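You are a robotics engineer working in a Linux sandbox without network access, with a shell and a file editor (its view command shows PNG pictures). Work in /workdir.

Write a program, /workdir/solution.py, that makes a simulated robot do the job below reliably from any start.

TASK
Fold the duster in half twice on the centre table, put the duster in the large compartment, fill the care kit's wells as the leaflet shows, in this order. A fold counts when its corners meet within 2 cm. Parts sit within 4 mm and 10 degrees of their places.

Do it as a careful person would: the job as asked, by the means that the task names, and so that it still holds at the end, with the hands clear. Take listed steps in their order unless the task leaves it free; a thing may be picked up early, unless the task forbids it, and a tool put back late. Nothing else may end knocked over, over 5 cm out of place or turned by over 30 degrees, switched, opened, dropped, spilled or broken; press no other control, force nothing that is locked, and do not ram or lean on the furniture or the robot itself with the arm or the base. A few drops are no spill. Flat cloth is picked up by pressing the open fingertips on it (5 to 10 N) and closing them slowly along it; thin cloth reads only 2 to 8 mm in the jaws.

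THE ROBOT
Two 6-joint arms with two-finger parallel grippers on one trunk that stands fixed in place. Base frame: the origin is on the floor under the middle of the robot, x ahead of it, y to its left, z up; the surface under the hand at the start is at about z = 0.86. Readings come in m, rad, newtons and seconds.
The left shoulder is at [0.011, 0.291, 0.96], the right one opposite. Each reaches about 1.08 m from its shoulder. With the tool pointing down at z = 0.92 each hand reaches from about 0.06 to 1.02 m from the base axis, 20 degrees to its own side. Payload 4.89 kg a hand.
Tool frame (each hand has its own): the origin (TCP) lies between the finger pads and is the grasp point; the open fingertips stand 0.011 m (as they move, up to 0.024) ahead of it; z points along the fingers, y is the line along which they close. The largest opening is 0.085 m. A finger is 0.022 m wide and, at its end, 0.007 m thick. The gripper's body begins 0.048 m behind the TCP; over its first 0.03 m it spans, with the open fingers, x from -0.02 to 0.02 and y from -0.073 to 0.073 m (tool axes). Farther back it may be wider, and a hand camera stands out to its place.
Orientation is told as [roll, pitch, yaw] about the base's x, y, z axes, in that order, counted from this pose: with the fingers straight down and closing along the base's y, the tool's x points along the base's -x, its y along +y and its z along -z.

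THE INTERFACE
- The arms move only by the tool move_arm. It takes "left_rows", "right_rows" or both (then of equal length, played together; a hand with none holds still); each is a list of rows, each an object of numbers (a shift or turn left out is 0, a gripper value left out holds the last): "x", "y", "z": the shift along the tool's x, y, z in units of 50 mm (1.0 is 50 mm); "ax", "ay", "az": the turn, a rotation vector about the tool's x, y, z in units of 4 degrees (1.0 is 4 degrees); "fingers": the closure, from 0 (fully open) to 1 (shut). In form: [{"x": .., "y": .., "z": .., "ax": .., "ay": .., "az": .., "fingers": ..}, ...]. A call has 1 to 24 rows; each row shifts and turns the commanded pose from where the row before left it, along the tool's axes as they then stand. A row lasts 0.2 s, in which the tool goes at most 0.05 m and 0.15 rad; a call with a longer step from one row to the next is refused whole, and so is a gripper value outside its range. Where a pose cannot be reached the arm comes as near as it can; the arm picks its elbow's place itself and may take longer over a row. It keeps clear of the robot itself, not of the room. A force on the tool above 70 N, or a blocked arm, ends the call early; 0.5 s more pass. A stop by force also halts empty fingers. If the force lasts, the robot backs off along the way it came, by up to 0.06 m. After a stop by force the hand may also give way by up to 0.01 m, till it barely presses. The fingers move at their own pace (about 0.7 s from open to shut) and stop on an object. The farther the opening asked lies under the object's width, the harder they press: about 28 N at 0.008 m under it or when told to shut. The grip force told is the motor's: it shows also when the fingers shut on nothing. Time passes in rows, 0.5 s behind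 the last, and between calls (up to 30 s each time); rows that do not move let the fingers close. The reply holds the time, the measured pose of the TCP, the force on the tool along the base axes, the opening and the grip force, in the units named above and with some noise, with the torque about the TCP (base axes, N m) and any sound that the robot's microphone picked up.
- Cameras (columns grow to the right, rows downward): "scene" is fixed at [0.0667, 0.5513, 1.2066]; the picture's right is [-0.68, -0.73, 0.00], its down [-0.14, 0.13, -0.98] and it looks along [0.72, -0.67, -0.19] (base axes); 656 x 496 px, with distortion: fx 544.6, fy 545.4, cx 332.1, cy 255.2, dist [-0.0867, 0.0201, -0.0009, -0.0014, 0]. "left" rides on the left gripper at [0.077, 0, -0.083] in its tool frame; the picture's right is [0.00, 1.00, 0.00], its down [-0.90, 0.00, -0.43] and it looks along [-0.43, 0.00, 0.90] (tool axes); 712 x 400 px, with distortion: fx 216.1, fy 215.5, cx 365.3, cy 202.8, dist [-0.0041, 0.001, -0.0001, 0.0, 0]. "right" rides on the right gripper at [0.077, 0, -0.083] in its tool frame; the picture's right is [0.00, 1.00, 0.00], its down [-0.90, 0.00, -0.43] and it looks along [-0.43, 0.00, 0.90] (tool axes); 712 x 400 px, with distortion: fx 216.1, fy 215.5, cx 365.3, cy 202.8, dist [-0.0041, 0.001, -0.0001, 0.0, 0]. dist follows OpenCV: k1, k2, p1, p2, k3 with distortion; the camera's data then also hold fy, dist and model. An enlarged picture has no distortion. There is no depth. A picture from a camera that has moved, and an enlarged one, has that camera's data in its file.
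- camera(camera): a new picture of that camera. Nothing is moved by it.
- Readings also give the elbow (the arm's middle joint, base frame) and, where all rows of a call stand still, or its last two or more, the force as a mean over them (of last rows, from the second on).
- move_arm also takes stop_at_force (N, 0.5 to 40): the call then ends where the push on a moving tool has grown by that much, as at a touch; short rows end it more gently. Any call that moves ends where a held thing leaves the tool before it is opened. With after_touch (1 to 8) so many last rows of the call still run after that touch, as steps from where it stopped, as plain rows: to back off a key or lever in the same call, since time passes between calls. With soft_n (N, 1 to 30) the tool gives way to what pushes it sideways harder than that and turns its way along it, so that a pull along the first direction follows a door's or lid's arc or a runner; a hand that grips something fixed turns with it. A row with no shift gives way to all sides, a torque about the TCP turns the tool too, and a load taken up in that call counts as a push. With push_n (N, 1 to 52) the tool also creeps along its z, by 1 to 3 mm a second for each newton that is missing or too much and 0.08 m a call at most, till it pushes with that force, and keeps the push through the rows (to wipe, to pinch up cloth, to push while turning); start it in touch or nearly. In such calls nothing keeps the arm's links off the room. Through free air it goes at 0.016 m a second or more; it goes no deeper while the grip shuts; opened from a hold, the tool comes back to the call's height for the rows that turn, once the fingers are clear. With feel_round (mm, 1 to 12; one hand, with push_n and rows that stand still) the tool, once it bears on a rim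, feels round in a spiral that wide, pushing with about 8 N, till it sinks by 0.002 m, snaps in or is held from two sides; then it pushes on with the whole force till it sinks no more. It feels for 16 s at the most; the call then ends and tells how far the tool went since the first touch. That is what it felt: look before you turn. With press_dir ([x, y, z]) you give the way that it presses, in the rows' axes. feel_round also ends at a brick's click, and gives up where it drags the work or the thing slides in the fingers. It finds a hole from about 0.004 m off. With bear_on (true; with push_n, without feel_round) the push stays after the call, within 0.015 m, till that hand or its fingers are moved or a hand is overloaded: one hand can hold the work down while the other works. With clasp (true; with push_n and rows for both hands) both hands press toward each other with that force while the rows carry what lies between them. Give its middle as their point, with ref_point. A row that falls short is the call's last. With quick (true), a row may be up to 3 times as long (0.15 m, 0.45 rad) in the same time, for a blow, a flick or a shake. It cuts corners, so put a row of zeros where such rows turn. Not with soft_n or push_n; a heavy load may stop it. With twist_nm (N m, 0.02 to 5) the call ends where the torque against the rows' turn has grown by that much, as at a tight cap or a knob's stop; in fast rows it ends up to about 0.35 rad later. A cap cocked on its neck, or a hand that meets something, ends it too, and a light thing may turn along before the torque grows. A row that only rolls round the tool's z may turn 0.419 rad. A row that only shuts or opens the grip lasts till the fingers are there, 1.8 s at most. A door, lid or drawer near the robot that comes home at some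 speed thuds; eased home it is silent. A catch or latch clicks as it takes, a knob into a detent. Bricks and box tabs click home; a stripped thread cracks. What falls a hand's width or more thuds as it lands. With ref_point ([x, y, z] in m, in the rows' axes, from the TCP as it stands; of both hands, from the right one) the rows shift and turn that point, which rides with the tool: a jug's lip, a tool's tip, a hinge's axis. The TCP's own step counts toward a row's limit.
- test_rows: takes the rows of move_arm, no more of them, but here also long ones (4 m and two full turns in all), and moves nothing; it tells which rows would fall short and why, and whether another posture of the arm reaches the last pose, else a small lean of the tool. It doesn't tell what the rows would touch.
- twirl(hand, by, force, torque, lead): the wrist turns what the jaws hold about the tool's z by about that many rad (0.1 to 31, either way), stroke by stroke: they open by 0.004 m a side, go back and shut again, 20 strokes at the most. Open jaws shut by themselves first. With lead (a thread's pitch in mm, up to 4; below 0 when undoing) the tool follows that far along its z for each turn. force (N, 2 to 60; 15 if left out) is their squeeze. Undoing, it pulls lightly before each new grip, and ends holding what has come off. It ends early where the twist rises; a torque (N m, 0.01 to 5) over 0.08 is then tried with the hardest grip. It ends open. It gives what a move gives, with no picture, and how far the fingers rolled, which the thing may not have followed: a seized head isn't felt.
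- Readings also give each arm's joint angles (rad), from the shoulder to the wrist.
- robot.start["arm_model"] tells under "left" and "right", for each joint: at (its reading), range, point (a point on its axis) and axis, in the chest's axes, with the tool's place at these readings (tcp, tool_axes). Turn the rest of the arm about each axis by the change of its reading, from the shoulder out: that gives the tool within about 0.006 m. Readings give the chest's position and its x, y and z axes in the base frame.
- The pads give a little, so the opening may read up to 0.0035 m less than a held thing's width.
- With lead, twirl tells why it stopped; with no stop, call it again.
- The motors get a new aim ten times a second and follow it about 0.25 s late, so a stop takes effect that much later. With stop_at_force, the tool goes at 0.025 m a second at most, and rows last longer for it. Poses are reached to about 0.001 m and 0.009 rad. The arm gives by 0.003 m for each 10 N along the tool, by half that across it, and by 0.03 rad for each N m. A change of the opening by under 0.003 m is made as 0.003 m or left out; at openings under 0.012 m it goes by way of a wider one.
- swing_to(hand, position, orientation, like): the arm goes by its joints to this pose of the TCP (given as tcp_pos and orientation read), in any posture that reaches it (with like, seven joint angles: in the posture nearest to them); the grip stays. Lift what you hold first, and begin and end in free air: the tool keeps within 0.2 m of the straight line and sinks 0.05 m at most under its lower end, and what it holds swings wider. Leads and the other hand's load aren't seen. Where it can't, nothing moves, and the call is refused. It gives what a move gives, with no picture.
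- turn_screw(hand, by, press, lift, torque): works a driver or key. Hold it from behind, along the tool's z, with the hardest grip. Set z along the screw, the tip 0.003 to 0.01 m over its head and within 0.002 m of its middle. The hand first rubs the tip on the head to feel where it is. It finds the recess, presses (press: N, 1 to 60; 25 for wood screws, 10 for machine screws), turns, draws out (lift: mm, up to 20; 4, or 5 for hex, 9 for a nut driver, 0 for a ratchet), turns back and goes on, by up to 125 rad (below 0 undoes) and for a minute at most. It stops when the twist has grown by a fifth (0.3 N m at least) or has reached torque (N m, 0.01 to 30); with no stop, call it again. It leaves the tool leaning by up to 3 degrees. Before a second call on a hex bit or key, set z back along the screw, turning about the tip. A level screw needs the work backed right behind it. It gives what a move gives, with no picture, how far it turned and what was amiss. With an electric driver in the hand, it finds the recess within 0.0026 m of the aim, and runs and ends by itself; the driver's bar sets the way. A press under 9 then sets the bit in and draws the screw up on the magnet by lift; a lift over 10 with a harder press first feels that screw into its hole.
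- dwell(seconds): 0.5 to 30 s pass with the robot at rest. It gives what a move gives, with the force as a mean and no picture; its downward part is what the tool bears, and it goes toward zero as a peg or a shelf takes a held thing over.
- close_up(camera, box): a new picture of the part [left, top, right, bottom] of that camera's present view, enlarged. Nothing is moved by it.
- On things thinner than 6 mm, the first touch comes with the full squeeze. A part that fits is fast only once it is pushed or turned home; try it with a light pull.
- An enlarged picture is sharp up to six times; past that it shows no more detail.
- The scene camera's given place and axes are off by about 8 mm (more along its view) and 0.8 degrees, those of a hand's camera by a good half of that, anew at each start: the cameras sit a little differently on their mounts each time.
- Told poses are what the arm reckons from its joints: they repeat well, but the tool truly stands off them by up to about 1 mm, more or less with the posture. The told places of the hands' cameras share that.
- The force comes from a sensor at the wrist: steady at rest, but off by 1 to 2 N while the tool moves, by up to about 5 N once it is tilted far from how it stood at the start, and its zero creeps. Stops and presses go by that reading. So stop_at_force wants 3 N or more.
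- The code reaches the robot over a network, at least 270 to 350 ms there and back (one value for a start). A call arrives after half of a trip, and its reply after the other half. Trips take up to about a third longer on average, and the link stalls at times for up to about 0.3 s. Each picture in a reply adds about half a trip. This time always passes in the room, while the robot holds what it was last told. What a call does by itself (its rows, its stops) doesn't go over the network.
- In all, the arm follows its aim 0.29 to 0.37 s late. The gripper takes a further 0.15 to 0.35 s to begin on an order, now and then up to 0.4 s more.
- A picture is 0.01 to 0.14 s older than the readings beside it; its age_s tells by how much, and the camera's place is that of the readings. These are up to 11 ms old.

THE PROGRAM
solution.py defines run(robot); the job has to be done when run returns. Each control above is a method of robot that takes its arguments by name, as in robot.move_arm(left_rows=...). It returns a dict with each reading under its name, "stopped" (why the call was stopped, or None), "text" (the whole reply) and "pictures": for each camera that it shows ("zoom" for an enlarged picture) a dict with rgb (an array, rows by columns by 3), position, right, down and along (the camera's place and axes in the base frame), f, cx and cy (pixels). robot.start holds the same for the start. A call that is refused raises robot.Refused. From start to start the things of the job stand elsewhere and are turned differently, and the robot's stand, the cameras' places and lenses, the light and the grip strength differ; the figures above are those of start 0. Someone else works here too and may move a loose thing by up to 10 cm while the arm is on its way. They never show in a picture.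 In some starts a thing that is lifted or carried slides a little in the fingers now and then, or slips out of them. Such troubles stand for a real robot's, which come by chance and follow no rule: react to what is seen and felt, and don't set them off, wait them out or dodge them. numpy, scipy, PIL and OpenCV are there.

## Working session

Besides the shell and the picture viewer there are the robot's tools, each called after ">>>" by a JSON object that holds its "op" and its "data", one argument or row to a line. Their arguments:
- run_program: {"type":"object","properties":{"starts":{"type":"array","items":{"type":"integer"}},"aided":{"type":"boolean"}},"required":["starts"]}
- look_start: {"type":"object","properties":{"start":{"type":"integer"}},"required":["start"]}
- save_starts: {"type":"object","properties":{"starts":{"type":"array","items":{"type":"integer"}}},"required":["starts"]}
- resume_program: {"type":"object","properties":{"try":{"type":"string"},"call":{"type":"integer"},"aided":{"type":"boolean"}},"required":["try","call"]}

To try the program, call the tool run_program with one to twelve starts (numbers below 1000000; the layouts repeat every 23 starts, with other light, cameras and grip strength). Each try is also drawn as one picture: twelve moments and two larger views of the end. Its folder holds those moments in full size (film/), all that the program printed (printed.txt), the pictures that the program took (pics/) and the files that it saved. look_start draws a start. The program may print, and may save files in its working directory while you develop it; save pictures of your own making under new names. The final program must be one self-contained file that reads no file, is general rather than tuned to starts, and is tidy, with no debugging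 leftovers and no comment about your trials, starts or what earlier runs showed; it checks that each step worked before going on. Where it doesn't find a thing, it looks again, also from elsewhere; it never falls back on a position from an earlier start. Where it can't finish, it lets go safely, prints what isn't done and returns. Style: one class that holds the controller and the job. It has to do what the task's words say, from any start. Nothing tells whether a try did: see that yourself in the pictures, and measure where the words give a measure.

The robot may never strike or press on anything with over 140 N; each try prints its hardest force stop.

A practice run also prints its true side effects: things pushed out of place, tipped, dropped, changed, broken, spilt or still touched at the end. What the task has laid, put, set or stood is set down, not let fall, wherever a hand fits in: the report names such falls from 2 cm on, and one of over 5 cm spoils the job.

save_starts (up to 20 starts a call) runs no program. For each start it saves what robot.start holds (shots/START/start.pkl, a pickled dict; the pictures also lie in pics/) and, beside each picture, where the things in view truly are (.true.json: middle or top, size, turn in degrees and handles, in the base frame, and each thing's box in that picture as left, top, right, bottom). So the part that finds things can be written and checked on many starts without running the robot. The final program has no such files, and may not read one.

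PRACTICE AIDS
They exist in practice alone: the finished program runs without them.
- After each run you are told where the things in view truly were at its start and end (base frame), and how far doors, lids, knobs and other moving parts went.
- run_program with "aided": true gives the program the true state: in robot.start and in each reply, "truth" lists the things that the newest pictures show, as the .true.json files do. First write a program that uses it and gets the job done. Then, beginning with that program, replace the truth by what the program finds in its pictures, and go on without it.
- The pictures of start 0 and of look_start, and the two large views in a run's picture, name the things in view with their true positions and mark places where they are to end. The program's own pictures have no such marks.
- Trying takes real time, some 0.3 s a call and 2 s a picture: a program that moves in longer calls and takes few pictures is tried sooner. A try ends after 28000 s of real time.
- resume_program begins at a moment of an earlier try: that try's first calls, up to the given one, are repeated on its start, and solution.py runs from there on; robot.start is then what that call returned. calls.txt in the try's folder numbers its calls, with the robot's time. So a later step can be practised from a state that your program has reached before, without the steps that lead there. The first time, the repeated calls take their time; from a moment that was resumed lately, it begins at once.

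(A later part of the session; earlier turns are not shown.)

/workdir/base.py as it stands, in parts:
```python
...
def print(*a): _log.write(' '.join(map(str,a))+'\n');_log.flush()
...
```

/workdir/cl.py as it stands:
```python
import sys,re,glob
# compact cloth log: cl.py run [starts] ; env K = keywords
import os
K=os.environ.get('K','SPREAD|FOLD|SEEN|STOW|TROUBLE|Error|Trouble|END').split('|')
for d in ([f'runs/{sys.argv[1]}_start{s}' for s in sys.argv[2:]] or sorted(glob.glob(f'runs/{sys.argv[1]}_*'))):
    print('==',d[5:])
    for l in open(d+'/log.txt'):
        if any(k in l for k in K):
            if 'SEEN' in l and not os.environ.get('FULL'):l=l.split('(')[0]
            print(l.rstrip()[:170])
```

>>> {"op": "run_program", "data": {
  "starts": [3,5,17,18,21,10,11,26,28,40,33,34],
  "aided": true
}}

```text
start 3: the program ran to its end; ended at 803 s after 269 calls; force stops 0; side effects: ck duster is still touched; picture: runs/016_start3/film.png
truly, at the start (base frame, m): duster middle [0.721, 0.187, 0.88], its own corners [[0.745, 0.075, 0.861], [0.758, 0.176, 0.861], [0.703, 0.295, 0.861], [0.69, 0.108, 0.866]], 20% lying open; centre table top [1.015, 0.1, 0.86], turned 90.0 degrees; large compartment top [0.779, -0.161, 0.875], turned -90.0 degrees; polish bottle middle [0.634, -0.091, 0.92], turned -128.0 degrees; fret oil bottle middle [0.583, -0.156, 0.901], turned -32.0 degrees; dusting brush middle [0.648, -0.257, 0.906], turned 173.0 degrees; guitar slide middle [0.689, -0.01, 0.899], turned 139.0 degrees; bridge pin tube middle [0.615, -0.371, 0.895], turned -116.0 degrees; lube stick middle [0.71, -0.454, 0.883], turned -13.0 degrees; pick tin middle [0.628, -0.308, 0.887], turned 108.0 degrees; wax pot middle [0.556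, -0.406, 0.875], turned -93.0 degrees; packing work board middle [0.745, -0.22, 0.865], turned -90.0 degrees; care kit case middle [0.779, -0.22, 0.883], turned -90.0 degrees
truly, at the end (base frame, m): duster middle [0.745, 0.194, 0.864], its own corners [[0.881, 0.34, 0.874], [0.637, 0.33, 0.863], [0.625, 0.049, 0.86], [0.886, 0.047, 0.868]], 91% lying open; centre table top [1.015, 0.1, 0.86], turned 90.0 degrees; large compartment top [0.779, -0.161, 0.875], turned -90.0 degrees; polish bottle middle [0.634, -0.091, 0.92], turned -128.0 degrees; fret oil bottle middle [0.583, -0.156, 0.901], turned -32.0 degrees; dusting brush middle [0.648, -0.257, 0.906], turned 173.0 degrees; guitar slide middle [0.689, -0.01, 0.899], turned 139.0 degrees; bridge pin tube middle [0.615, -0.371, 0.895], turned -116.0 degrees; lube stick middle [0.71, -0.454, 0.883], turned -13.0 degrees; pick tin middle [0.628, -0.308, 0.887], turned 108.0 degrees; wax pot middle [0.556, -0.406, 0.875], turned -93.0 degrees; packing work board middle [0.745, -0.22, 0.865], turned -90.0 degrees; gummed tape dispenser middle [0.828, 0.66, 0.951], turned -180.0 degrees; care kit case middle [0.779, -0.22, 0.883], turned -90.0 degrees; gummed tape dispenser lever middle [0.891, 0.592, 1.072], turned to -0.0 degrees (shut 0.0, open 40.0)
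truly, parts that move: gummed tape dispenser lever turns from 0 (shut) to 40 (open) degrees: -0 at the start, -0 to -0 on the way, -0 at the end; guitar high e string slides from 0 (shut) to 4 (open) mm: -0 at the start, -0 to -0 on the way, -0 at the end

start 5: the program ran to its end; ended at 802 s after 274 calls; force stops 0; side effects: none; picture: runs/016_start5/film.png
truly, at the start (base frame, m): duster middle [0.758, 0.214, 0.881], its own corners [[0.78, 0.102, 0.861], [0.782, 0.223, 0.861], [0.742, 0.324, 0.861], [0.747, 0.164, 0.88]], 17% lying open; centre table top [1.015, 0.1, 0.86], turned 90.0 degrees; large compartment top [0.779, -0.161, 0.875], turned -90.0 degrees; polish bottle middle [0.686, -0.009, 0.92], turned -47.0 degrees; fret oil bottle middle [0.602, -0.101, 0.911], turned -40.0 degrees; dusting brush middle [0.645, -0.146, 0.906], turned -169.0 degrees; guitar slide middle [0.605, -0.189, 0.899], turned -22.0 degrees; bridge pin tube middle [0.568, -0.272, 0.871], turned -90.0 degrees; lube stick middle [0.69, -0.411, 0.893], turned 40.0 degrees; pick tin middle [0.633, -0.353, 0.887], turned -90.0 degrees; wax pot middle [0.636, -0.48, 0.875], turned -4.0 degrees; packing work board middle [0.745, -0.22, 0.865], turned -90.0 degrees; care kit case middle [0.779, -0.22, 0.883], turned -90.0 degrees
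truly, at the end (base frame, m): duster middle [0.718, 0.193, 0.869], its own corners [[0.756, 0.283, 0.861], [0.706, 0.291, 0.87], [0.687, 0.034, 0.861], [0.629, 0.105, 0.869]], 35% lying open; centre table top [1.015, 0.1, 0.86], turned 90.0 degrees; large compartment top [0.779, -0.161, 0.875], turned -90.0 degrees; polish bottle middle [0.686, -0.009, 0.92], turned -47.0 degrees; fret oil bottle middle [0.602, -0.101, 0.911], turned -40.0 degrees; dusting brush middle [0.645, -0.146, 0.906], turned -169.0 degrees; guitar slide middle [0.604, -0.19, 0.899], turned -22.0 degrees; bridge pin tube middle [0.568, -0.272, 0.871], turned -90.0 degrees; lube stick middle [0.69, -0.411, 0.893], turned 40.0 degrees; pick tin middle [0.633, -0.353, 0.887], turned -90.0 degrees; wax pot middle [0.636, -0.48, 0.875], turned -4.0 degrees; packing work board middle [0.745, -0.22, 0.865], turned -90.0 degrees; gummed tape dispenser middle [0.828, 0.66, 0.951], turned -180.0 degrees; care kit case middle [0.779, -0.22, 0.883], turned -90.0 degrees; care kit leaflet middle [1.164, 0.072, 0.993], turned -90.0 degrees; guitar lead middle [1.122, -0.127, 0.876]
truly, parts that move: gummed tape dispenser lever turns from 0 (shut) to 40 (open) degrees: -0 at the start, -0 to -0 on the way, -0 at the end

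start 17: the program ran to its end; ended at 758 s after 334 calls; force stops 0; side effects: ck duster on the floor; picture: runs/016_start17/film.png
truly, at the start (base frame, m): duster middle [0.701, 0.211, 0.881], its own corners [[0.729, 0.1, 0.861], [0.75, 0.205, 0.861], [0.69, 0.314, 0.861], [0.686, 0.153, 0.861]], 20% lying open; centre table top [1.015, 0.1, 0.86], turned 90.0 degrees; large compartment top [0.779, -0.161, 0.875], turned -90.0 degrees; polish bottle middle [0.648, -0.016, 0.92], turned 94.0 degrees; fret oil bottle middle [0.715, -0.005, 0.911], turned 65.0 degrees; dusting brush middle [0.641, -0.124, 0.906], turned -7.0 degrees; guitar slide middle [0.636, -0.184, 0.899], turned -131.0 degrees; bridge pin tube middle [0.69, -0.435, 0.895], turned 3.0 degrees; lube stick middle [0.645, -0.077, 0.893], turned -120.0 degrees; pick tin middle [0.632, -0.324, 0.887], turned 124.0 degrees; wax pot middle [0.553, -0.245, 0.875], turned 79.0 degrees; packing work board middle [0.745, -0.22, 0.865], turned -90.0 degrees; care kit case middle [0.779, -0.22, 0.883], turned -90.0 degrees
truly, at the end (base frame, m): duster middle [0.554, 0.086, 0.017], its own corners [[0.514, 0.037, 0.022], [0.502, 0.038, 0.001], [0.617, 0.012, 0.011], [0.599, 0.172, 0.001]], 21% lying open; centre table top [1.015, 0.1, 0.86], turned 90.0 degrees; large compartment top [0.779, -0.161, 0.875], turned -90.0 degrees; polish bottle middle [0.648, -0.016, 0.92], turned 94.0 degrees; fret oil bottle middle [0.715, -0.005, 0.911], turned 65.0 degrees; dusting brush middle [0.641, -0.124, 0.906], turned -7.0 degrees; guitar slide middle [0.636, -0.184, 0.899], turned -131.0 degrees; bridge pin tube middle [0.69, -0.435, 0.895], turned 3.0 degrees; lube stick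 middle [0.645, -0.077, 0.893], turned -120.0 degrees; pick tin middle [0.632, -0.324, 0.887], turned 124.0 degrees; wax pot middle [0.553, -0.245, 0.875], turned 79.0 degrees; gummed tape dispenser lever middle [0.891, 0.593, 1.072], turned to -0.0 degrees (shut 0.0, open 40.0); gummed tape dispenser middle [0.828, 0.66, 0.951], turned -180.0 degrees; packing work board middle [0.745, -0.22, 0.865], turned -90.0 degrees
truly, parts that move: gummed tape dispenser lever turns from 0 (shut) to 40 (open) degrees: -0 at the start, -0 to -0 on the way, -0 at the end

start 18: the program ran to its end; ended at 802 s after 289 calls; force stops 0; side effects: ck duster is still touched; picture: runs/016_start18/film.png
truly, at the start (base frame, m): duster middle [0.732, 0.224, 0.883], its own corners [[0.788, 0.129, 0.861], [0.77, 0.244, 0.861], [0.697, 0.314, 0.861], [0.736, 0.16, 0.867]], 19% lying open; centre table top [1.015, 0.1, 0.86], turned 90.0 degrees; large compartment top [0.779, -0.161, 0.875], turned -90.0 degrees; polish bottle middle [0.637, -0.004, 0.92], turned -62.0 degrees; fret oil bottle middle [0.633, -0.084, 0.911], turned -90.0 degrees; dusting brush middle [0.707, -0.414, 0.906], turned -119.0 degrees; guitar slide middle [0.613, -0.169, 0.899], turned -104.0 degrees; bridge pin tube middle [0.616, -0.281, 0.895], turned -81.0 degrees; lube stick middle [0.707, -0.022, 0.893], turned 15.0 degrees; pick tin middle [0.633, -0.353, 0.887], turned -90.0 degrees; wax pot middle [0.606, -0.403, 0.888], turned 177.0 degrees; packing work board middle [0.745, -0.22, 0.865], turned -90.0 degrees
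truly, at the end (base frame, m): duster middle [0.656, 0.193, 0.865], its own corners [[0.648, 0.042, 0.881], [0.676, 0.306, 0.868], [0.736, 0.348, 0.87], [0.756, 0.058, 0.868]], 54% lying open; large compartment top [0.779, -0.161, 0.875], turned -90.0 degrees; polish bottle middle [0.637, -0.005, 0.92], turned -65.0 degrees; fret oil bottle middle [0.633, -0.084, 0.911], turned -90.0 degrees; dusting brush middle [0.707, -0.414, 0.906], turned -119.0 degrees; guitar slide middle [0.613, -0.169, 0.899], turned -104.0 degrees; bridge pin tube middle [0.616, -0.281, 0.895], turned -81.0 degrees; lube stick middle [0.707, -0.022, 0.893], turned 15.0 degrees; pick tin middle [0.633, -0.353, 0.887], turned -90.0 degrees; wax pot middle [0.606, -0.403, 0.888], turned 177.0 degrees; packing work board middle [0.745, -0.22, 0.865], turned -90.0 degrees; care kit case middle [0.779, -0.22, 0.883], turned -90.0 degrees; gummed tape dispenser middle [0.828, 0.66, 0.951], turned -180.0 degrees
truly, parts that move: gummed tape dispenser lever turns from 0 (shut) to 40 (open) degrees: -0 at the start, -0 to -0 on the way, -0 at the end; guitar b tuning peg turns from -360 (shut) to 360 (open) degrees: 0 at the start, 0 to 0 on the way, 0 at the end; guitar g tuning peg turns from -360 (shut) to 360 (open) degrees: 0 at the start, 0 to 0 on the way, 0 at the end

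start 21: the program ran to its end; ended at 801 s after 270 calls; force stops 2, the hardest at 70 N; side effects: ck polish on the floor; ck duster is still touched; picture: runs/016_start21/film.png
truly, at the start (base frame, m): duster middle [0.706, 0.252, 0.882], its own corners [[0.671, 0.142, 0.861], [0.744, 0.218, 0.861], [0.753, 0.353, 0.861], [0.657, 0.2, 0.861]], 18% lying open; centre table top [1.015, 0.1, 0.86], turned 90.0 degrees; large compartment top [0.779, -0.161, 0.875], turned -90.0 degrees; polish bottle middle [0.598, -0.014, 0.92], turned 68.0 degrees; fret oil bottle middle [0.714, -0.018, 0.911], turned -43.0 degrees; dusting brush middle [0.63, -0.083, 0.906], turned 53.0 degrees; guitar slide middle [0.598, -0.182, 0.899], turned -8.0 degrees; bridge pin tube middle [0.57, -0.293, 0.871], turned 90.0 degrees; lube stick middle [0.642, -0.34, 0.893], turned 75.0 degrees; pick tin middle [0.712, -0.432, 0.887], turned 6.0 degrees; wax pot middle [0.615, -0.435, 0.888], turned 83.0 degrees; packing work board middle [0.745, -0.22, 0.865], turned -90.0 degrees; care kit case middle [0.779, -0.22, 0.883], turned -90.0 degrees
truly, at the end (base frame, m): duster middle [0.507, 0.196, 1.099], its own corners [[0.51, 0.061, 1.23], [0.483, 0.074, 0.99], [0.486, 0.331, 0.948], [0.5, 0.322, 1.223]], 9% lying open; centre table top [1.015, 0.1, 0.86], turned 90.0 degrees; large compartment top [0.779, -0.161, 0.875], turned -90.0 degrees; polish bottle middle [0.707, 0.17, 0.017], turned 109.0 degrees; fret oil bottle middle [0.714, -0.018, 0.911], turned -43.0 degrees; dusting brush middle [0.63, -0.083, 0.906], turned 53.0 degrees; guitar slide middle [0.598, -0.182, 0.899], turned -8.0 degrees; bridge pin tube middle [0.57, -0.293, 0.871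], turned 90.0 degrees; lube stick middle [0.642, -0.34, 0.893], turned 76.0 degrees; pick tin middle [0.712, -0.432, 0.887], turned 6.0 degrees; wax pot middle [0.615, -0.435, 0.888], turned 83.0 degrees
truly, parts that move: gummed tape dispenser lever turns from 0 (shut) to 40 (open) degrees: -0 at the start, -0 to -0 on the way, -0 at the end; guitar high e string slides from 0 (shut) to 4 (open) mm: -0 at the start, -0 to -0 on the way, -0 at the end; guitar high e tuning peg turns from -360 (shut) to 360 (open) degrees: 0 at the start, 0 to 0 on the way, 0 at the end

start 10: the program ran to its end; ended at 802 s after 283 calls; force stops 0; side effects: ck duster is still touched; picture: runs/016_start10/film.png
truly, at the start (base frame, m): duster middle [0.768, 0.151, 0.88], its own corners [[0.771, 0.037, 0.861], [0.812, 0.13, 0.861], [0.779, 0.263, 0.861], [0.719, 0.065, 0.87]], 23% lying open; centre table top [1.015, 0.0, 0.86], turned 90.0 degrees; large compartment top [0.779, -0.261, 0.875], turned -90.0 degrees; polish bottle middle [0.65, -0.117, 0.92], turned 81.0 degrees; fret oil bottle middle [0.618, -0.353, 0.911], turned 161.0 degrees; dusting brush middle [0.633, -0.239, 0.906], turned -90.0 degrees; guitar slide middle [0.729, -0.122, 0.899], turned -103.0 degrees; bridge pin tube middle [0.585, -0.266, 0.885], turned 97.0 degrees; lube stick middle [0.602, -0.426, 0.893], turned 23.0 degrees; pick tin middle [0.707, -0.53, 0.887], turned 145.0 degrees; wax pot middle [0.636, -0.577, 0.875], turned 6.0 degrees; packing work board middle [0.745, -0.32, 0.865], turned -90.0 degrees; care kit case middle [0.779, -0.32, 0.883], turned -90.0 degrees
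truly, at the end (base frame, m): duster middle [0.504, 0.094, 1.106], its own corners [[0.506, 0.237, 1.231], [0.502, 0.226, 0.965], [0.484, -0.049, 0.963], [0.506, -0.029, 1.245]], 11% lying open; centre table top [1.015, 0.0, 0.86], turned 90.0 degrees; large compartment top [0.779, -0.261, 0.875], turned -90.0 degrees; polish bottle middle [0.9, -0.035, 0.877], turned -9.0 degrees; fret oil bottle middle [0.618, -0.353, 0.911], turned 161.0 degrees; dusting brush middle [0.633, -0.239, 0.906], turned -90.0 degrees; guitar slide middle [0.729, -0.122, 0.899], turned -103.0 degrees; bridge pin tube middle [0.585, -0.266, 0.885], turned 97.0 degrees; lube stick middle [0.602, -0.426, 0.893], turned 23.0 degrees; pick tin middle [0.707, -0.53, 0.887], turned 145.0 degrees; wax pot middle [0.636, -0.577, 0.875], turned 6.0 degrees
truly, parts that move: gummed tape dispenser lever turns from 0 (shut) to 40 (open) degrees: -0 at the start, -0 to -0 on the way, -0 at the end; guitar high e tuning peg turns from -360 (shut) to 360 (open) degrees: 0 at the start, 0 to 0 on the way, 0 at the end; guitar high e string slides from 0 (shut) to 4 (open) mm: -0 at the start, -0 to -0 on the way, -0 at the end

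start 11: the program ran to its end; ended at 802 s after 270 calls; force stops 0; side effects: none; picture: runs/016_start11/film.png
truly, at the start (base frame, m): duster middle [0.774, 0.129, 0.88], its own corners [[0.857, 0.042, 0.861], [0.834, 0.152, 0.861], [0.751, 0.226, 0.861], [0.748, 0.028, 0.875]], 24% lying open; centre table top [1.065, 0.0, 0.86], turned 90.0 degrees; large compartment top [0.829, -0.261, 0.875], turned -90.0 degrees; polish bottle middle [0.756, -0.116, 0.92], turned 59.0 degrees; fret oil bottle middle [0.653, -0.127, 0.911], turned 9.0 degrees; dusting brush middle [0.688, -0.175, 0.906], turned -85.0 degrees; guitar slide middle [0.648, -0.28, 0.899], turned 91.0 degrees; bridge pin tube middle [0.687, -0.334, 0.895], turned 147.0 degrees; lube stick middle [0.759, -0.517, 0.893], turned -149.0 degrees; pick tin middle [0.677, -0.48, 0.887], turned -171.0 degrees; wax pot middle [0.696, -0.541, 0.888], turned 132.0 degrees; packing work board middle [0.795, -0.32, 0.865], turned -90.0 degrees; care kit case middle [0.829, -0.32, 0.883], turned -90.0 degrees
truly, at the end (base frame, m): duster middle [0.862, 0.071, 0.863], its own corners [[0.76, -0.041, 0.87], [0.853, -0.032, 0.872], [0.874, 0.226, 0.865], [0.749, 0.197, 0.874]], 64% lying open; centre table top [1.065, 0.0, 0.86], turned 90.0 degrees; large compartment top [0.829, -0.261, 0.875], turned -90.0 degrees; polish bottle middle [0.756, -0.116, 0.92], turned 59.0 degrees; fret oil bottle middle [0.653, -0.127, 0.911], turned 9.0 degrees; dusting brush middle [0.688, -0.175, 0.906], turned -85.0 degrees; guitar slide middle [0.648, -0.28, 0.899], turned 91.0 degrees; bridge pin tube middle [0.687, -0.334, 0.895], turned 147.0 degrees; lube stick middle [0.759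, -0.517, 0.893], turned -149.0 degrees; pick tin middle [0.677, -0.48, 0.887], turned -171.0 degrees; wax pot middle [0.696, -0.541, 0.888], turned 132.0 degrees; gummed tape dispenser middle [0.878, 0.56, 0.951], turned -180.0 degrees; care kit leaflet middle [1.214, -0.028, 0.993], turned -90.0 degrees; packing work board middle [0.795, -0.32, 0.865], turned -90.0 degrees; guitar lead middle [1.172, -0.227, 0.876]; care kit case middle [0.829, -0.32, 0.883], turned -90.0 degrees
truly, parts that move: gummed tape dispenser lever turns from 0 (shut) to 40 (open) degrees: -0 at the start, -0 to -0 on the way, -0 at the end; guitar g tuning peg turns from -360 (shut) to 360 (open) degrees: 0 at the start, 0 to 0 on the way, 0 at the end; guitar high e string slides from 0 (shut) to 4 (open) mm: -0 at the start, -0 to -0 on the way, -0 at the end

start 26: the program ran to its end; ended at 800 s after 269 calls; force stops 0; side effects: none; picture: runs/016_start26/film.png
truly, at the start (base frame, m): duster middle [0.721, 0.187, 0.88], its own corners [[0.745, 0.075, 0.861], [0.758, 0.176, 0.861], [0.703, 0.295, 0.861], [0.69, 0.108, 0.866]], 20% lying open; centre table top [1.015, 0.1, 0.86], turned 90.0 degrees; large compartment top [0.779, -0.161, 0.875], turned -90.0 degrees; polish bottle middle [0.634, -0.091, 0.92], turned -128.0 degrees; fret oil bottle middle [0.583, -0.156, 0.901], turned -32.0 degrees; dusting brush middle [0.648, -0.257, 0.906], turned 173.0 degrees; guitar slide middle [0.689, -0.01, 0.899], turned 139.0 degrees; bridge pin tube middle [0.615, -0.371, 0.895], turned -116.0 degrees; lube stick middle [0.71, -0.454, 0.883], turned -13.0 degrees; pick tin middle [0.628, -0.308, 0.887], turned 108.0 degrees; wax pot middle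 [0.556, -0.406, 0.875], turned -93.0 degrees; packing work board middle [0.745, -0.22, 0.865], turned -90.0 degrees; care kit case middle [0.779, -0.22, 0.883], turned -90.0 degrees
truly, at the end (base frame, m): duster middle [0.742, 0.193, 0.866], its own corners [[0.589, 0.314, 0.865], [0.639, 0.034, 0.861], [0.774, 0.074, 0.875], [0.823, 0.338, 0.863]], 74% lying open; centre table top [1.015, 0.1, 0.86], turned 90.0 degrees; large compartment top [0.779, -0.161, 0.875], turned -90.0 degrees; polish bottle middle [0.634, -0.091, 0.92], turned -128.0 degrees; fret oil bottle middle [0.583, -0.156, 0.901], turned -32.0 degrees; dusting brush middle [0.648, -0.257, 0.906], turned 173.0 degrees; guitar slide middle [0.689, -0.01, 0.899], turned 139.0 degrees; bridge pin tube middle [0.615, -0.371, 0.895], turned -116.0 degrees; lube stick middle [0.71, -0.454, 0.883], turned -13.0 degrees; pick tin middle [0.628, -0.308, 0.887], turned 108.0 degrees; wax pot middle [0.556, -0.406, 0.875], turned -93.0 degrees; gummed tape dispenser lever middle [0.891, 0.592, 1.072], turned to -0.0 degrees (shut 0.0, open 40.0); gummed tape dispenser middle [0.828, 0.66, 0.951], turned -180.0 degrees; packing work board middle [0.745, -0.22, 0.865], turned -90.0 degrees
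truly, parts that move: gummed tape dispenser lever turns from 0 (shut) to 40 (open) degrees: -0 at the start, -0 to -0 on the way, -0 at the end; guitar high e string slides from 0 (shut) to 4 (open) mm: -0 at the start, -0 to -0 on the way, -0 at the end

start 28: the program ran to its end; ended at 804 s after 272 calls; force stops 0; side effects: ck duster is still touched; picture: runs/016_start28/film.png
truly, at the start (base frame, m): duster middle [0.758, 0.214, 0.881], its own corners [[0.78, 0.102, 0.861], [0.783, 0.223, 0.861], [0.742, 0.324, 0.861], [0.747, 0.164, 0.88]], 17% lying open; centre table top [1.015, 0.1, 0.86], turned 90.0 degrees; large compartment top [0.779, -0.161, 0.875], turned -90.0 degrees; polish bottle middle [0.686, -0.009, 0.92], turned -48.0 degrees; fret oil bottle middle [0.602, -0.101, 0.911], turned -40.0 degrees; dusting brush middle [0.645, -0.146, 0.906], turned -169.0 degrees; guitar slide middle [0.605, -0.189, 0.899], turned -22.0 degrees; bridge pin tube middle [0.568, -0.273, 0.871], turned -90.0 degrees; lube stick middle [0.69, -0.411, 0.893], turned 40.0 degrees; pick tin middle [0.633, -0.353, 0.887], turned -90.0 degrees; wax pot middle [0.636, -0.48, 0.875], turned -4.0 degrees; packing work board middle [0.745, -0.22, 0.865], turned -90.0 degrees; care kit case middle [0.779, -0.22, 0.883], turned -90.0 degrees
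truly, at the end (base frame, m): duster middle [0.83, 0.208, 0.863], its own corners [[0.759, 0.348, 0.866], [0.783, 0.055, 0.861], [0.782, 0.067, 0.861], [0.776, 0.347, 0.861]], 46% lying open; centre table top [1.015, 0.1, 0.86], turned 90.0 degrees; large compartment top [0.779, -0.161, 0.875], turned -90.0 degrees; polish bottle middle [0.686, -0.016, 0.92], turned -43.0 degrees; fret oil bottle middle [0.602, -0.101, 0.911], turned -40.0 degrees; dusting brush middle [0.645, -0.146, 0.906], turned -169.0 degrees; guitar slide middle [0.605, -0.189, 0.899], turned -22.0 degrees; bridge pin tube middle [0.568, -0.273, 0.871], turned -90.0 degrees; lube stick middle [0.69, -0.411, 0.893], turned 40.0 degrees; pick tin middle [0.633, -0.353, 0.887], turned -90.0 degrees; gummed tape dispenser middle [0.828, 0.66, 0.951], turned -180.0 degrees; care kit leaflet middle [1.164, 0.072, 0.993], turned -90.0 degrees; guitar lead middle [1.122, -0.127, 0.876]; packing work board middle [0.745, -0.22, 0.865], turned -90.0 degrees; guitar b tuning peg middle [1.214, 0.333, 0.898], turned to 0.0 degrees (shut -360.0, open 360.0); guitar g tuning peg middle [1.214, 0.285, 0.898], turned to 0.0 degrees (shut -360.0, open 360.0)
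truly, parts that move: gummed tape dispenser lever turns from 0 (shut) to 40 (open) degrees: -0 at the start, -0 to -0 on the way, -0 at the end; guitar high e string slides from 0 (shut) to 4 (open) mm: -0 at the start, -0 to -0 on the way, -0 at the end; guitar b tuning peg turns from -360 (shut) to 360 (open) degrees: 0 at the start, 0 to 0 on the way, 0 at the end; guitar g tuning peg turns from -360 (shut) to 360 (open) degrees: 0 at the start, 0 to 0 on the way, 0 at the end

start 40: the program ran to its end; ended at 804 s after 272 calls; force stops 0; side effects: ck duster is still touched; picture: runs/016_start40/film.png
truly, at the start (base frame, m): duster middle [0.701, 0.211, 0.881], its own corners [[0.729, 0.1, 0.861], [0.75, 0.205, 0.861], [0.69, 0.314, 0.861], [0.686, 0.153, 0.861]], 20% lying open; centre table top [1.015, 0.1, 0.86], turned 90.0 degrees; large compartment top [0.779, -0.161, 0.875], turned -90.0 degrees; polish bottle middle [0.648, -0.016, 0.92], turned 94.0 degrees; fret oil bottle middle [0.715, -0.005, 0.911], turned 65.0 degrees; dusting brush middle [0.641, -0.124, 0.906], turned -7.0 degrees; guitar slide middle [0.636, -0.184, 0.899], turned -131.0 degrees; bridge pin tube middle [0.69, -0.435, 0.895], turned 3.0 degrees; lube stick middle [0.645, -0.077, 0.893], turned -120.0 degrees; pick tin middle [0.632, -0.324, 0.887], turned 124.0 degrees; wax pot middle [0.553, -0.245, 0.875], turned 79.0 degrees; packing work board middle [0.745, -0.22, 0.865], turned -90.0 degrees; care kit case middle [0.779, -0.22, 0.883], turned -90.0 degrees
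truly, at the end (base frame, m): duster middle [0.7, 0.19, 0.88], its own corners [[0.739, 0.03, 0.932], [0.736, 0.305, 0.942], [0.607, 0.352, 0.862], [0.57, 0.069, 0.873]], 63% lying open; centre table top [1.015, 0.1, 0.86], turned 90.0 degrees; large compartment top [0.779, -0.161, 0.875], turned -90.0 degrees; polish bottle middle [0.641, -0.028, 0.92], turned 110.0 degrees; fret oil bottle middle [0.715, -0.005, 0.911], turned 65.0 degrees; dusting brush middle [0.641, -0.124, 0.906], turned -7.0 degrees; guitar slide middle [0.636, -0.184, 0.899], turned -131.0 degrees; bridge pin tube middle [0.69, -0.435, 0.895], turned 3.0 degrees; lube stick middle [0.645, -0.077, 0.893], turned -120.0 degrees; pick tin middle [0.632, -0.324, 0.887], turned 124.0 degrees; wax pot middle [0.553, -0.245, 0.875], turned 79.0 degrees; packing work board middle [0.745, -0.22, 0.865], turned -90.0 degrees; care kit case middle [0.779, -0.22, 0.883], turned -90.0 degrees; gummed tape dispenser middle [0.828, 0.66, 0.951], turned -180.0 degrees; care kit leaflet middle [1.164, 0.072, 0.993], turned -90.0 degrees; guitar lead middle [1.122, -0.127, 0.876]
truly, parts that move: gummed tape dispenser lever turns from 0 (shut) to 40 (open) degrees: -0 at the start, -0 to -0 on the way, -0 at the end; guitar g tuning peg turns from -360 (shut) to 360 (open) degrees: 0 at the start, 0 to 0 on the way, 0 at the end; guitar b tuning peg turns from -360 (shut) to 360 (open) degrees: 0 at the start, 0 to 0 on the way, 0 at the end

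start 33: the program ran to its end; ended at 802 s after 261 calls; force stops 0; side effects: none; picture: runs/016_start33/film.png
truly, at the start (base frame, m): duster middle [0.768, 0.151, 0.88], its own corners [[0.771, 0.037, 0.861], [0.812, 0.131, 0.861], [0.779, 0.264, 0.861], [0.719, 0.065, 0.87]], 23% lying open; centre table top [1.015, 0.0, 0.86], turned 90.0 degrees; large compartment top [0.779, -0.261, 0.875], turned -90.0 degrees; polish bottle middle [0.65, -0.117, 0.92], turned 81.0 degrees; fret oil bottle middle [0.618, -0.353, 0.911], turned 161.0 degrees; dusting brush middle [0.633, -0.239, 0.906], turned -90.0 degrees; guitar slide middle [0.729, -0.122, 0.899], turned -103.0 degrees; bridge pin tube middle [0.586, -0.266, 0.885], turned 97.0 degrees; lube stick middle [0.602, -0.426, 0.893], turned 24.0 degrees; pick tin middle [0.707, -0.53, 0.887], turned 145.0 degrees; wax pot middle [0.636, -0.577, 0.875], turned 6.0 degrees; packing work board middle [0.745, -0.32, 0.865], turned -90.0 degrees; care kit case middle [0.779, -0.32, 0.883], turned -90.0 degrees
truly, at the end (base frame, m): duster middle [0.806, 0.103, 0.863], its own corners [[0.751, -0.049, 0.861], [0.732, 0.242, 0.861], [0.772, 0.26, 0.861], [0.75, -0.037, 0.866]], 52% lying open; centre table top [1.015, 0.0, 0.86], turned 90.0 degrees; large compartment top [0.779, -0.261, 0.875], turned -90.0 degrees; polish bottle middle [0.65, -0.117, 0.92], turned 81.0 degrees; fret oil bottle middle [0.618, -0.353, 0.911], turned 161.0 degrees; dusting brush middle [0.633, -0.239, 0.906], turned -90.0 degrees; guitar slide middle [0.729, -0.122, 0.899], turned -103.0 degrees; bridge pin tube middle [0.586, -0.266, 0.885], turned 97.0 degrees; pick tin middle [0.707,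 -0.53, 0.887], turned 145.0 degrees; wax pot middle [0.636, -0.577, 0.875], turned 6.0 degrees; gummed tape dispenser middle [0.828, 0.56, 0.951], turned -180.0 degrees; care kit leaflet middle [1.164, -0.028, 0.993], turned -90.0 degrees; packing work board middle [0.745, -0.32, 0.865], turned -90.0 degrees; guitar lead middle [1.122, -0.227, 0.876]; care kit case middle [0.779, -0.32, 0.883], turned -90.0 degrees; guitar high e string middle [1.248, -0.185, 0.921], slid to -0.0 (shut 0.0, open 0.004)
truly, parts that move: gummed tape dispenser lever turns from 0 (shut) to 40 (open) degrees: -0 at the start, -0 to -0 on the way, -0 at the end; guitar b tuning peg turns from -360 (shut) to 360 (open) degrees: 0 at the start, 0 to 0 on the way, 0 at the end; guitar g tuning peg turns from -360 (shut) to 360 (open) degrees: 0 at the start, 0 to 0 on the way, 0 at the end; guitar high e string slides from 0 (shut) to 4 (open) mm: -0 at the start, -0 to -0 on the way, -0 at the end

start 34: the program ran to its end; ended at 800 s after 278 calls; force stops 0; side effects: ck duster is still touched; picture: runs/016_start34/film.png
truly, at the start (base frame, m): duster middle [0.774, 0.129, 0.88], its own corners [[0.857, 0.042, 0.861], [0.834, 0.152, 0.861], [0.751, 0.226, 0.861], [0.748, 0.029, 0.875]], 24% lying open; centre table top [1.065, 0.0, 0.86], turned 90.0 degrees; large compartment top [0.829, -0.261, 0.875], turned -90.0 degrees; polish bottle middle [0.756, -0.116, 0.92], turned 59.0 degrees; fret oil bottle middle [0.653, -0.127, 0.911], turned 9.0 degrees; dusting brush middle [0.688, -0.175, 0.906], turned -85.0 degrees; guitar slide middle [0.648, -0.28, 0.899], turned 91.0 degrees; bridge pin tube middle [0.687, -0.334, 0.895], turned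 147.0 degrees; lube stick middle [0.759, -0.517, 0.893], turned -149.0 degrees; pick tin middle [0.677, -0.48, 0.887], turned -171.0 degrees; wax pot middle [0.696, -0.541, 0.888], turned 132.0 degrees; packing work board middle [0.795, -0.32, 0.865], turned -90.0 degrees; care kit case middle [0.829, -0.32, 0.883], turned -90.0 degrees
truly, at the end (base frame, m): duster middle [0.703, 0.048, 0.874], its own corners [[0.657, -0.107, 0.902], [0.704, -0.068, 0.865], [0.673, 0.199, 0.887], [0.672, 0.158, 0.895]], 38% lying open; large compartment top [0.829, -0.261, 0.875], turned -90.0 degrees; polish bottle middle [0.756, -0.116, 0.92], turned 59.0 degrees; fret oil bottle middle [0.653, -0.127, 0.911], turned 9.0 degrees; dusting brush middle [0.688, -0.175, 0.906], turned -85.0 degrees; guitar slide middle [0.648, -0.28, 0.899], turned 91.0 degrees; bridge pin tube middle [0.687, -0.334, 0.895], turned 147.0 degrees; lube stick middle [0.759, -0.517, 0.893], turned -149.0 degrees; pick tin middle [0.677, -0.48, 0.887], turned -171.0 degrees; wax pot middle [0.696, -0.541, 0.888], turned 132.0 degrees; packing work board middle [0.795, -0.32, 0.865], turned -90.0 degrees; care kit case middle [0.829, -0.32, 0.883], turned -90.0 degrees; gummed tape dispenser middle [0.878, 0.56, 0.951], turned -180.0 degrees
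truly, parts that move: gummed tape dispenser lever turns from 0 (shut) to 40 (open) degrees: -0 at the start, -0 to -0 on the way, -0 at the end; guitar g tuning peg turns from -360 (shut) to 360 (open) degrees: 0 at the start, 0 to 0 on the way, 0 at the end; guitar high e string slides from 0 (shut) to 4 (open) mm: -0 at the start, -0 to -0 on the way, -0 at the end; guitar b tuning peg turns from -360 (shut) to 360 (open) degrees: 0 at the start, 0 to 0 on the way, 0 at the end
```

```bash
cd /workdir; cat > x16.py <<'E'
import pickle,glob,numpy as np,sys
def load(run='016'):
    rows=[]
    for f in sorted(glob.glob(f'/workdir/runs/{run}_*/exp.pkl')):
        h=open(f,'rb')
        while True:
            try:R=pickle.load(h)
            except EOFError:break
            for k,i in enumerate(R['pair']):
                r=dict(R['v'],start=f.split('start')[1].split('/')[0],t=R['t'],hand=k,R=R,i=i)
                r['z0']=(R['before'][0][i,2]-.86)*1e3;r['w']=R['lifted'][2][k]*1e3
                r['span0']=np.linalg.norm(np.diff(R['before'][0][list(R['pair'])],axis=0))*1e3
                if 'left' in R:
                    a,l=R['away'],R['line']*(1 if k else -1);tip=R['down'][1][k];r['wd']=R['down'][2][k]*1e3
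                    for st in('down','opened','left','post'):
                        if st in R:
                            d=R[st][0][i]-tip;r[st]=np.array([-d@a,d@l,R[st][0][i,2]-.86])*1e3
                    d=R['hang'][0][i]-R['hang'][1][k];r['hang']=np.array([-d@a,d@l,d[2]])*1e3
                rows.append(r)
    return rows
if __name__=='__main__':
    rows=load();print(len(rows))
    for o in(.02,.027,.038,.05):
        S=[r for r in rows if r['opening']==o];F=[r for r in S if r['z0']<4]
        print(o,'n',len(S),'held',np.mean([r['w']>1.3 for r in S]).round(2),'flat n',len(F),'held',np.mean([r['w']>1.3 for r in F]).round(2),np.round(sorted(r['w'] for r in F),1).tolist())
    G=[r for r in rows if 'left' in r and r['wd']>1.3 and np.abs(r['hang']-[0,16,0]).max()<22]
    print(len(G))
    for key in('opening','h','lean','wide'):
        for v in sorted({r[key] for r in G}):
            X=np.array([r['left'] for r in G if r[key]==v]);D=np.array([r['left']-r['down'] for r in G if r[key]==v]);print(key,v,len(X),'out/lat/z',X.mean(0).round(1),X.std(0).round(1),'delta',D.mean(0).round(1),D.std(0).round(1))
E
python3 x16.py; K='SEEN|TROUBLE|STOP|Error' python3 cl.py 016 | awk '{ if ($1=="==") printf "\n%s: ", $2; else if ($2=="SEEN") printf "%s:%s ", $1,$3; else printf "[%s] ", substr($0,1,120) }'
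```

```text
250
0.02 n 46 held 0.46 flat n 30 held 0.37 [0.0, 0.0, 0.0, 0.0, 0.0, 0.0, 0.0, 0.0, 0.0, 0.0, 0.0, 0.0, 0.0, 0.0, 0.0, 0.0, 0.0, 0.4, 0.8, 1.5, 1.5, 1.6, 1.7, 1.7, 2.0, 2.0, 2.5, 3.2, 3.6, 15.6]
0.027 n 76 held 0.75 flat n 41 held 0.66 [0.0, 0.0, 0.0, 0.0, 0.0, 0.0, 0.0, 0.0, 0.0, 0.0, 0.0, 0.0, 1.2, 1.2, 1.5, 1.6, 1.6, 1.6, 1.7, 1.7, 1.7, 2.0, 2.0, 2.0, 2.0, 2.1, 2.1, 2.3, 2.4, 2.4, 2.4, 2.4, 2.4, 2.5, 2.7, 2.7, 2.7, 2.7, 2.9, 2.9, 3.2]
0.038 n 56 held 0.95 flat n 38 held 1.0 [1.5, 1.9, 1.9, 2.0, 2.0, 2.0, 2.0, 2.0, 2.0, 2.0, 2.0, 2.0, 2.0, 2.1, 2.1, 2.3, 2.3, 2.3, 2.3, 2.3, 2.3, 2.3, 2.3, 2.4, 2.4, 2.4, 2.4, 2.4, 2.4, 2.5, 2.5, 2.5, 2.5, 2.5, 2.6, 2.6, 3.2, 3.2]
0.05 n 72 held 0.99 flat n 45 held 0.98 [0.0, 1.6, 2.3, 2.3, 2.3, 2.3, 2.3, 2.3, 2.3, 2.3, 2.3, 2.4, 2.4, 2.4, 2.4, 2.5, 2.6, 2.7, 2.7, 2.7, 2.7, 2.7, 2.7, 2.8, 2.9, 2.9, 3.1, 3.2, 3.2, 3.2, 3.5, 8.8, 9.9, 10.0, 10.1, 10.4, 10.5, 10.5, 10.5, 10.7, 10.9, 11.2, 11.5, 20.5, 21.8]
146
opening 0.02 9 out/lat/z [11.3  9.9 11.3] [11.6 10.4  5.9] delta [  9.   -1.1 -16.9] [9.3 6.  9.1]
opening 0.027 37 out/lat/z [10.4 13.5  9.5] [10.7  5.   6.1] delta [ 10.7   2.  -11.6] [ 9.8  5.3 11. ]
opening 0.038 42 out/lat/z [12.9 13.5  6.6] [13.   4.8  5.9] delta [12.6  1.1 -9.2] [10.9  4.4 10.7]
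opening 0.05 58 out/lat/z [19.5 11.6  6.9] [13.5  5.1  6.1] delta [ 17.8  -0.7 -12.2] [11.7  4.  10.5]
h 0.008 49 out/lat/z [13.3 13.4  7.5] [12.5  4.7  6.2] delta [12.6  1.3 -3.3] [10.5  4.   5.8]
h 0.018 61 out/lat/z [12.5 11.9  7.7] [12.9  5.5  6.3] delta [ 11.9   0.  -10.8] [10.6  4.7  7.6]
h 0.03 36 out/lat/z [20.7 12.6  8.2] [12.8  6.6  5.9] delta [ 19.3   0.1 -23.7] [12.1  5.5  9.2]
lean 0.0 55 out/lat/z [16.3 12.6  7.8] [11.3  4.8  6.1] delta [ 16.8   0.4 -13.3] [10.7  4.1 10.2]
lean 0.45 57 out/lat/z [11.5 13.   8.1] [14.7  4.8  6.6] delta [10.6  0.3 -9.5] [11.6  4.  11.1]
lean 0.8 34 out/lat/z [17.8 11.7  7.2] [12.   7.6  5.4] delta [ 15.    0.9 -11.8] [10.5  6.6 10.3]
wide 0.03 67 out/lat/z [13.2 12.   7.2] [12.5  4.7  5.6] delta [ 12.6   0.2 -10.7] [10.6  4.4 10. ]
wide 0.06 79 out/lat/z [16.2 13.   8.3] [13.6  6.2  6.6] delta [ 15.1   0.7 -12.1] [11.9  5.  11.3]

016_start10: 63:0.23 109:0.60 [ 129 STOP stopped in row 3 (right hand): the held thing left the tool; the commanded pose is now the measured one [] [(0] 148:0.36 187:0.44 221:0.54 260:0.64 301:1.02 [ 323 STOP stopped in row 4 (left hand): the held thing left the tool; the commanded pose is now the measured one [] [(0.] 611:0.38 [ 617 STOP stopped in row 4 (right hand): the held thing left the tool; the commanded pose is now the measured one [] [(0] 645:0.43 683:0.40 722:0.77 [ 738 STOP None ['left hand out of reach, approached as far as the arm can: row 3 (row 3: the arm would meet the other ar] [ 738 TROUBLE the arms were stopped: out of reach] 747:0.75 784:1.00 [    if s.state['time_s']-s.robot.start['time_s']>LIMIT[0]:raise RuntimeError('time limit')] [RuntimeError: time limit] 
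016_start11: 66:0.25 115:0.42 154:0.89 190:0.94 [ 209 STOP stopped in row 3 (left hand): the held thing left the tool; the commanded pose is now the measured one [] [(0.] [ 226 STOP stopped in row 3 (right hand): the held thing left the tool; the commanded pose is now the measured one [] [(0] 236:0.94 [ 361 STOP stopped in row 3 (left hand): the held thing left the tool; the commanded pose is now the measured one [] [(0.] 408:0.34 448:0.35 489:0.59 524:0.79 561:0.94 600:1.07 648:0.66 [ 661 STOP stopped in row 3 (left hand): the held thing left the tool; the commanded pose is now the measured one [] [(0.] 684:0.65 726:0.67 767:0.67 [    if s.state['time_s']-s.robot.start['time_s']>LIMIT[0]:raise RuntimeError('time limit')] [RuntimeError: time limit] 
016_start17: 66:0.21 114:0.44 154:0.91 [ 395 STOP stopped in row 6 (right hand): the held thing left the tool; the commanded pose is now the measured one [] [(0] 425:0.16 476:0.47 526:0.80 [ 540 STOP stopped in row 6 (right hand): the held thing left the tool; the commanded pose is now the measured one [] [(0] [ 571 TROUBLE the duster was not found] [ 589 TROUBLE the duster was not found] [ 605 TROUBLE the duster was not found] [ 620 TROUBLE the duster was not found] [ 637 TROUBLE the duster was not found] [ 654 TROUBLE the duster was not found] [ 671 TROUBLE the duster was not found] [ 689 TROUBLE the duster was not found] [ 705 TROUBLE the duster was not found] [ 721 TROUBLE the duster was not found] [ 738 TROUBLE the duster was not found] [ 754 TROUBLE the duster was not found] [    raise RuntimeError('not flat')] [RuntimeError: not flat] 
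016_start18: 63:0.20 110:0.63 144:0.93 [ 255 STOP stopped in row 3 (right hand): the held thing left the tool; the commanded pose is now the measured one [] [(0] 366:0.26 412:0.59 452:0.95 499:0.94 [ 610 STOP stopped in row 6 (left hand): the held thing left the tool; the commanded pose is now the measured one [] [(0.] [    if s.state['time_s']-s.robot.start['time_s']>LIMIT[0]:raise RuntimeError('time limit')] [RuntimeError: time limit] 
016_start21: 60:0.20 111:0.37 151:0.58 191:0.82 [ 210 STOP stopped in row 3 (right hand): the held thing left the tool; the commanded pose is now the measured one [] [(0] [ 278 STOP stopped in row 7 (right hand): the force on the tool passed its limit at 70 N (the readings are from after the] 329:0.73 [ 375 STOP stopped in row 4 (right hand): the held thing left the tool; the commanded pose is now the measured one [] [(0] [ 387 STOP stopped in row 7 (right hand): the force on the tool passed its limit at 70 N (the readings are from after the] 440:0.52 482:0.66 526:0.66 565:0.68 607:0.41 656:0.46 691:0.43 735:0.34 783:0.53 [    if s.state['time_s']-s.robot.start['time_s']>LIMIT[0]:raise RuntimeError('time limit')] [RuntimeError: time limit] 
016_start26: 64:0.21 108:0.27 159:0.53 202:0.86 [ 258 STOP stopped in row 3 (left hand): the held thing left the tool; the commanded pose is now the measured one [] [(0.] 305:0.44 344:0.47 [ 360 STOP stopped in row 3 (right hand): the held thing left the tool; the commanded pose is now the measured one [] [(0] 380:0.50 415:0.92 639:0.44 679:0.47 720:0.43 763:0.42 [    if s.state['time_s']-s.robot.start['time_s']>LIMIT[0]:raise RuntimeError('time limit')] [RuntimeError: time limit] 
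016_start28: 61:0.19 113:0.39 149:0.60 [ 169 STOP stopped in row 3 (left hand): the held thing left the tool; the commanded pose is now the measured one [] [(0.] 188:0.42 230:0.68 269:0.92 [ 388 STOP stopped in row 3 (left hand): the held thing left the tool; the commanded pose is now the measured one [] [(0.] [ 400 STOP stopped in row 6 (left hand): the held thing left the tool; the commanded pose is now the measured one [] [(0.] 586:0.51 627:0.54 671:0.54 [ 690 STOP stopped in row 3 (left hand): the held thing left the tool; the commanded pose is now the measured one [] [(0.] 711:0.54 747:0.53 786:0.52 [    if s.state['time_s']-s.robot.start['time_s']>LIMIT[0]:raise RuntimeError('time limit')] [RuntimeError: time limit] 
016_start3: 65:0.21 115:0.36 149:0.72 188:1.04 [ 272 STOP stopped in row 3 (right hand): the held thing left the tool; the commanded pose is now the measured one [] [(0] 348:0.35 394:0.31 431:0.40 475:0.40 518:0.28 [ 534 STOP None ['left hand out of reach, approached as far as the arm can: row 2 (row 2: the arm would meet the other ar] [ 534 TROUBLE the arms were stopped: out of reach] 543:0.38 582:0.58 [ 611 STOP stopped in row 3 (left hand): the held thing left the tool; the commanded pose is now the measured one [] [(0.] 630:0.84 663:0.37 720:0.77 755:0.85 788:1.04 [    if s.state['time_s']-s.robot.start['time_s']>LIMIT[0]:raise RuntimeError('time limit')] [RuntimeError: time limit] 
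016_start33: 65:0.22 108:0.37 148:0.34 196:0.66 236:1.03 [ 256 STOP stopped in row 3 (left hand): the held thing left the tool; the commanded pose is now the measured one [] [(0.] [ 281 STOP stopped in row 3 (left hand): the held thing left the tool; the commanded pose is now the measured one [] [(0.] 292:1.02 [ 397 STOP stopped in row 3 (right hand): the held thing left the tool; the commanded pose is now the measured one [] [(0] [ 558 STOP stopped in row 3 (left hand): the held thing left the tool; the commanded pose is now the measured one [] [(0.] 568:0.47 609:0.54 655:0.54 695:0.56 734:0.56 768:0.56 [    if s.state['time_s']-s.robot.start['time_s']>LIMIT[0]:raise RuntimeError('time limit')] [RuntimeError: time limit] 
016_start34: 65:0.25 117:0.47 153:0.65 191:0.81 229:0.83 269:0.84 307:0.83 [ 342 STOP stopped in row 3 (right hand): the held thing left the tool; the commanded pose is now the measured one [] [(0] 352:0.85 390:1.07 [ 400 STOP stopped in row 1 (left hand): the held thing left the tool; the commanded pose is now the measured one [] [(0.] [ 570 STOP stopped in row 3 (right hand): the held thing left the tool; the commanded pose is now the measured one [] [(0] [    if s.state['time_s']-s.robot.start['time_s']>LIMIT[0]:raise RuntimeError('time limit')] [RuntimeError: time limit] 
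016_start40: 64:0.21 108:0.25 145:0.33 186:0.81 222:0.89 [ 468 TROUBLE no clear way for the arm] 480:0.52 522:0.44 [ 536 STOP stopped in row 3 (left hand): the held thing left the tool; the commanded pose is now the measured one [] [(0.] 556:0.37 599:0.57 635:0.79 [ 657 STOP None ['left hand out of reach, approached as far as the arm can: row 4 (row 4: the arm would meet the other ar] [ 657 TROUBLE the arms were stopped: out of reach] 666:0.77 712:0.76 [    if s.state['time_s']-s.robot.start['time_s']>LIMIT[0]:raise RuntimeError('time limit')] [RuntimeError: time limit] 
016_start5: 63:0.19 114:0.40 162:0.24 203:0.65 244:1.02 567:0.61 609:0.62 650:0.98 797:0.38 [    if s.state['time_s']-s.robot.start['time_s']>LIMIT[0]:raise RuntimeError('time limit')] [RuntimeError: time limit] 
```

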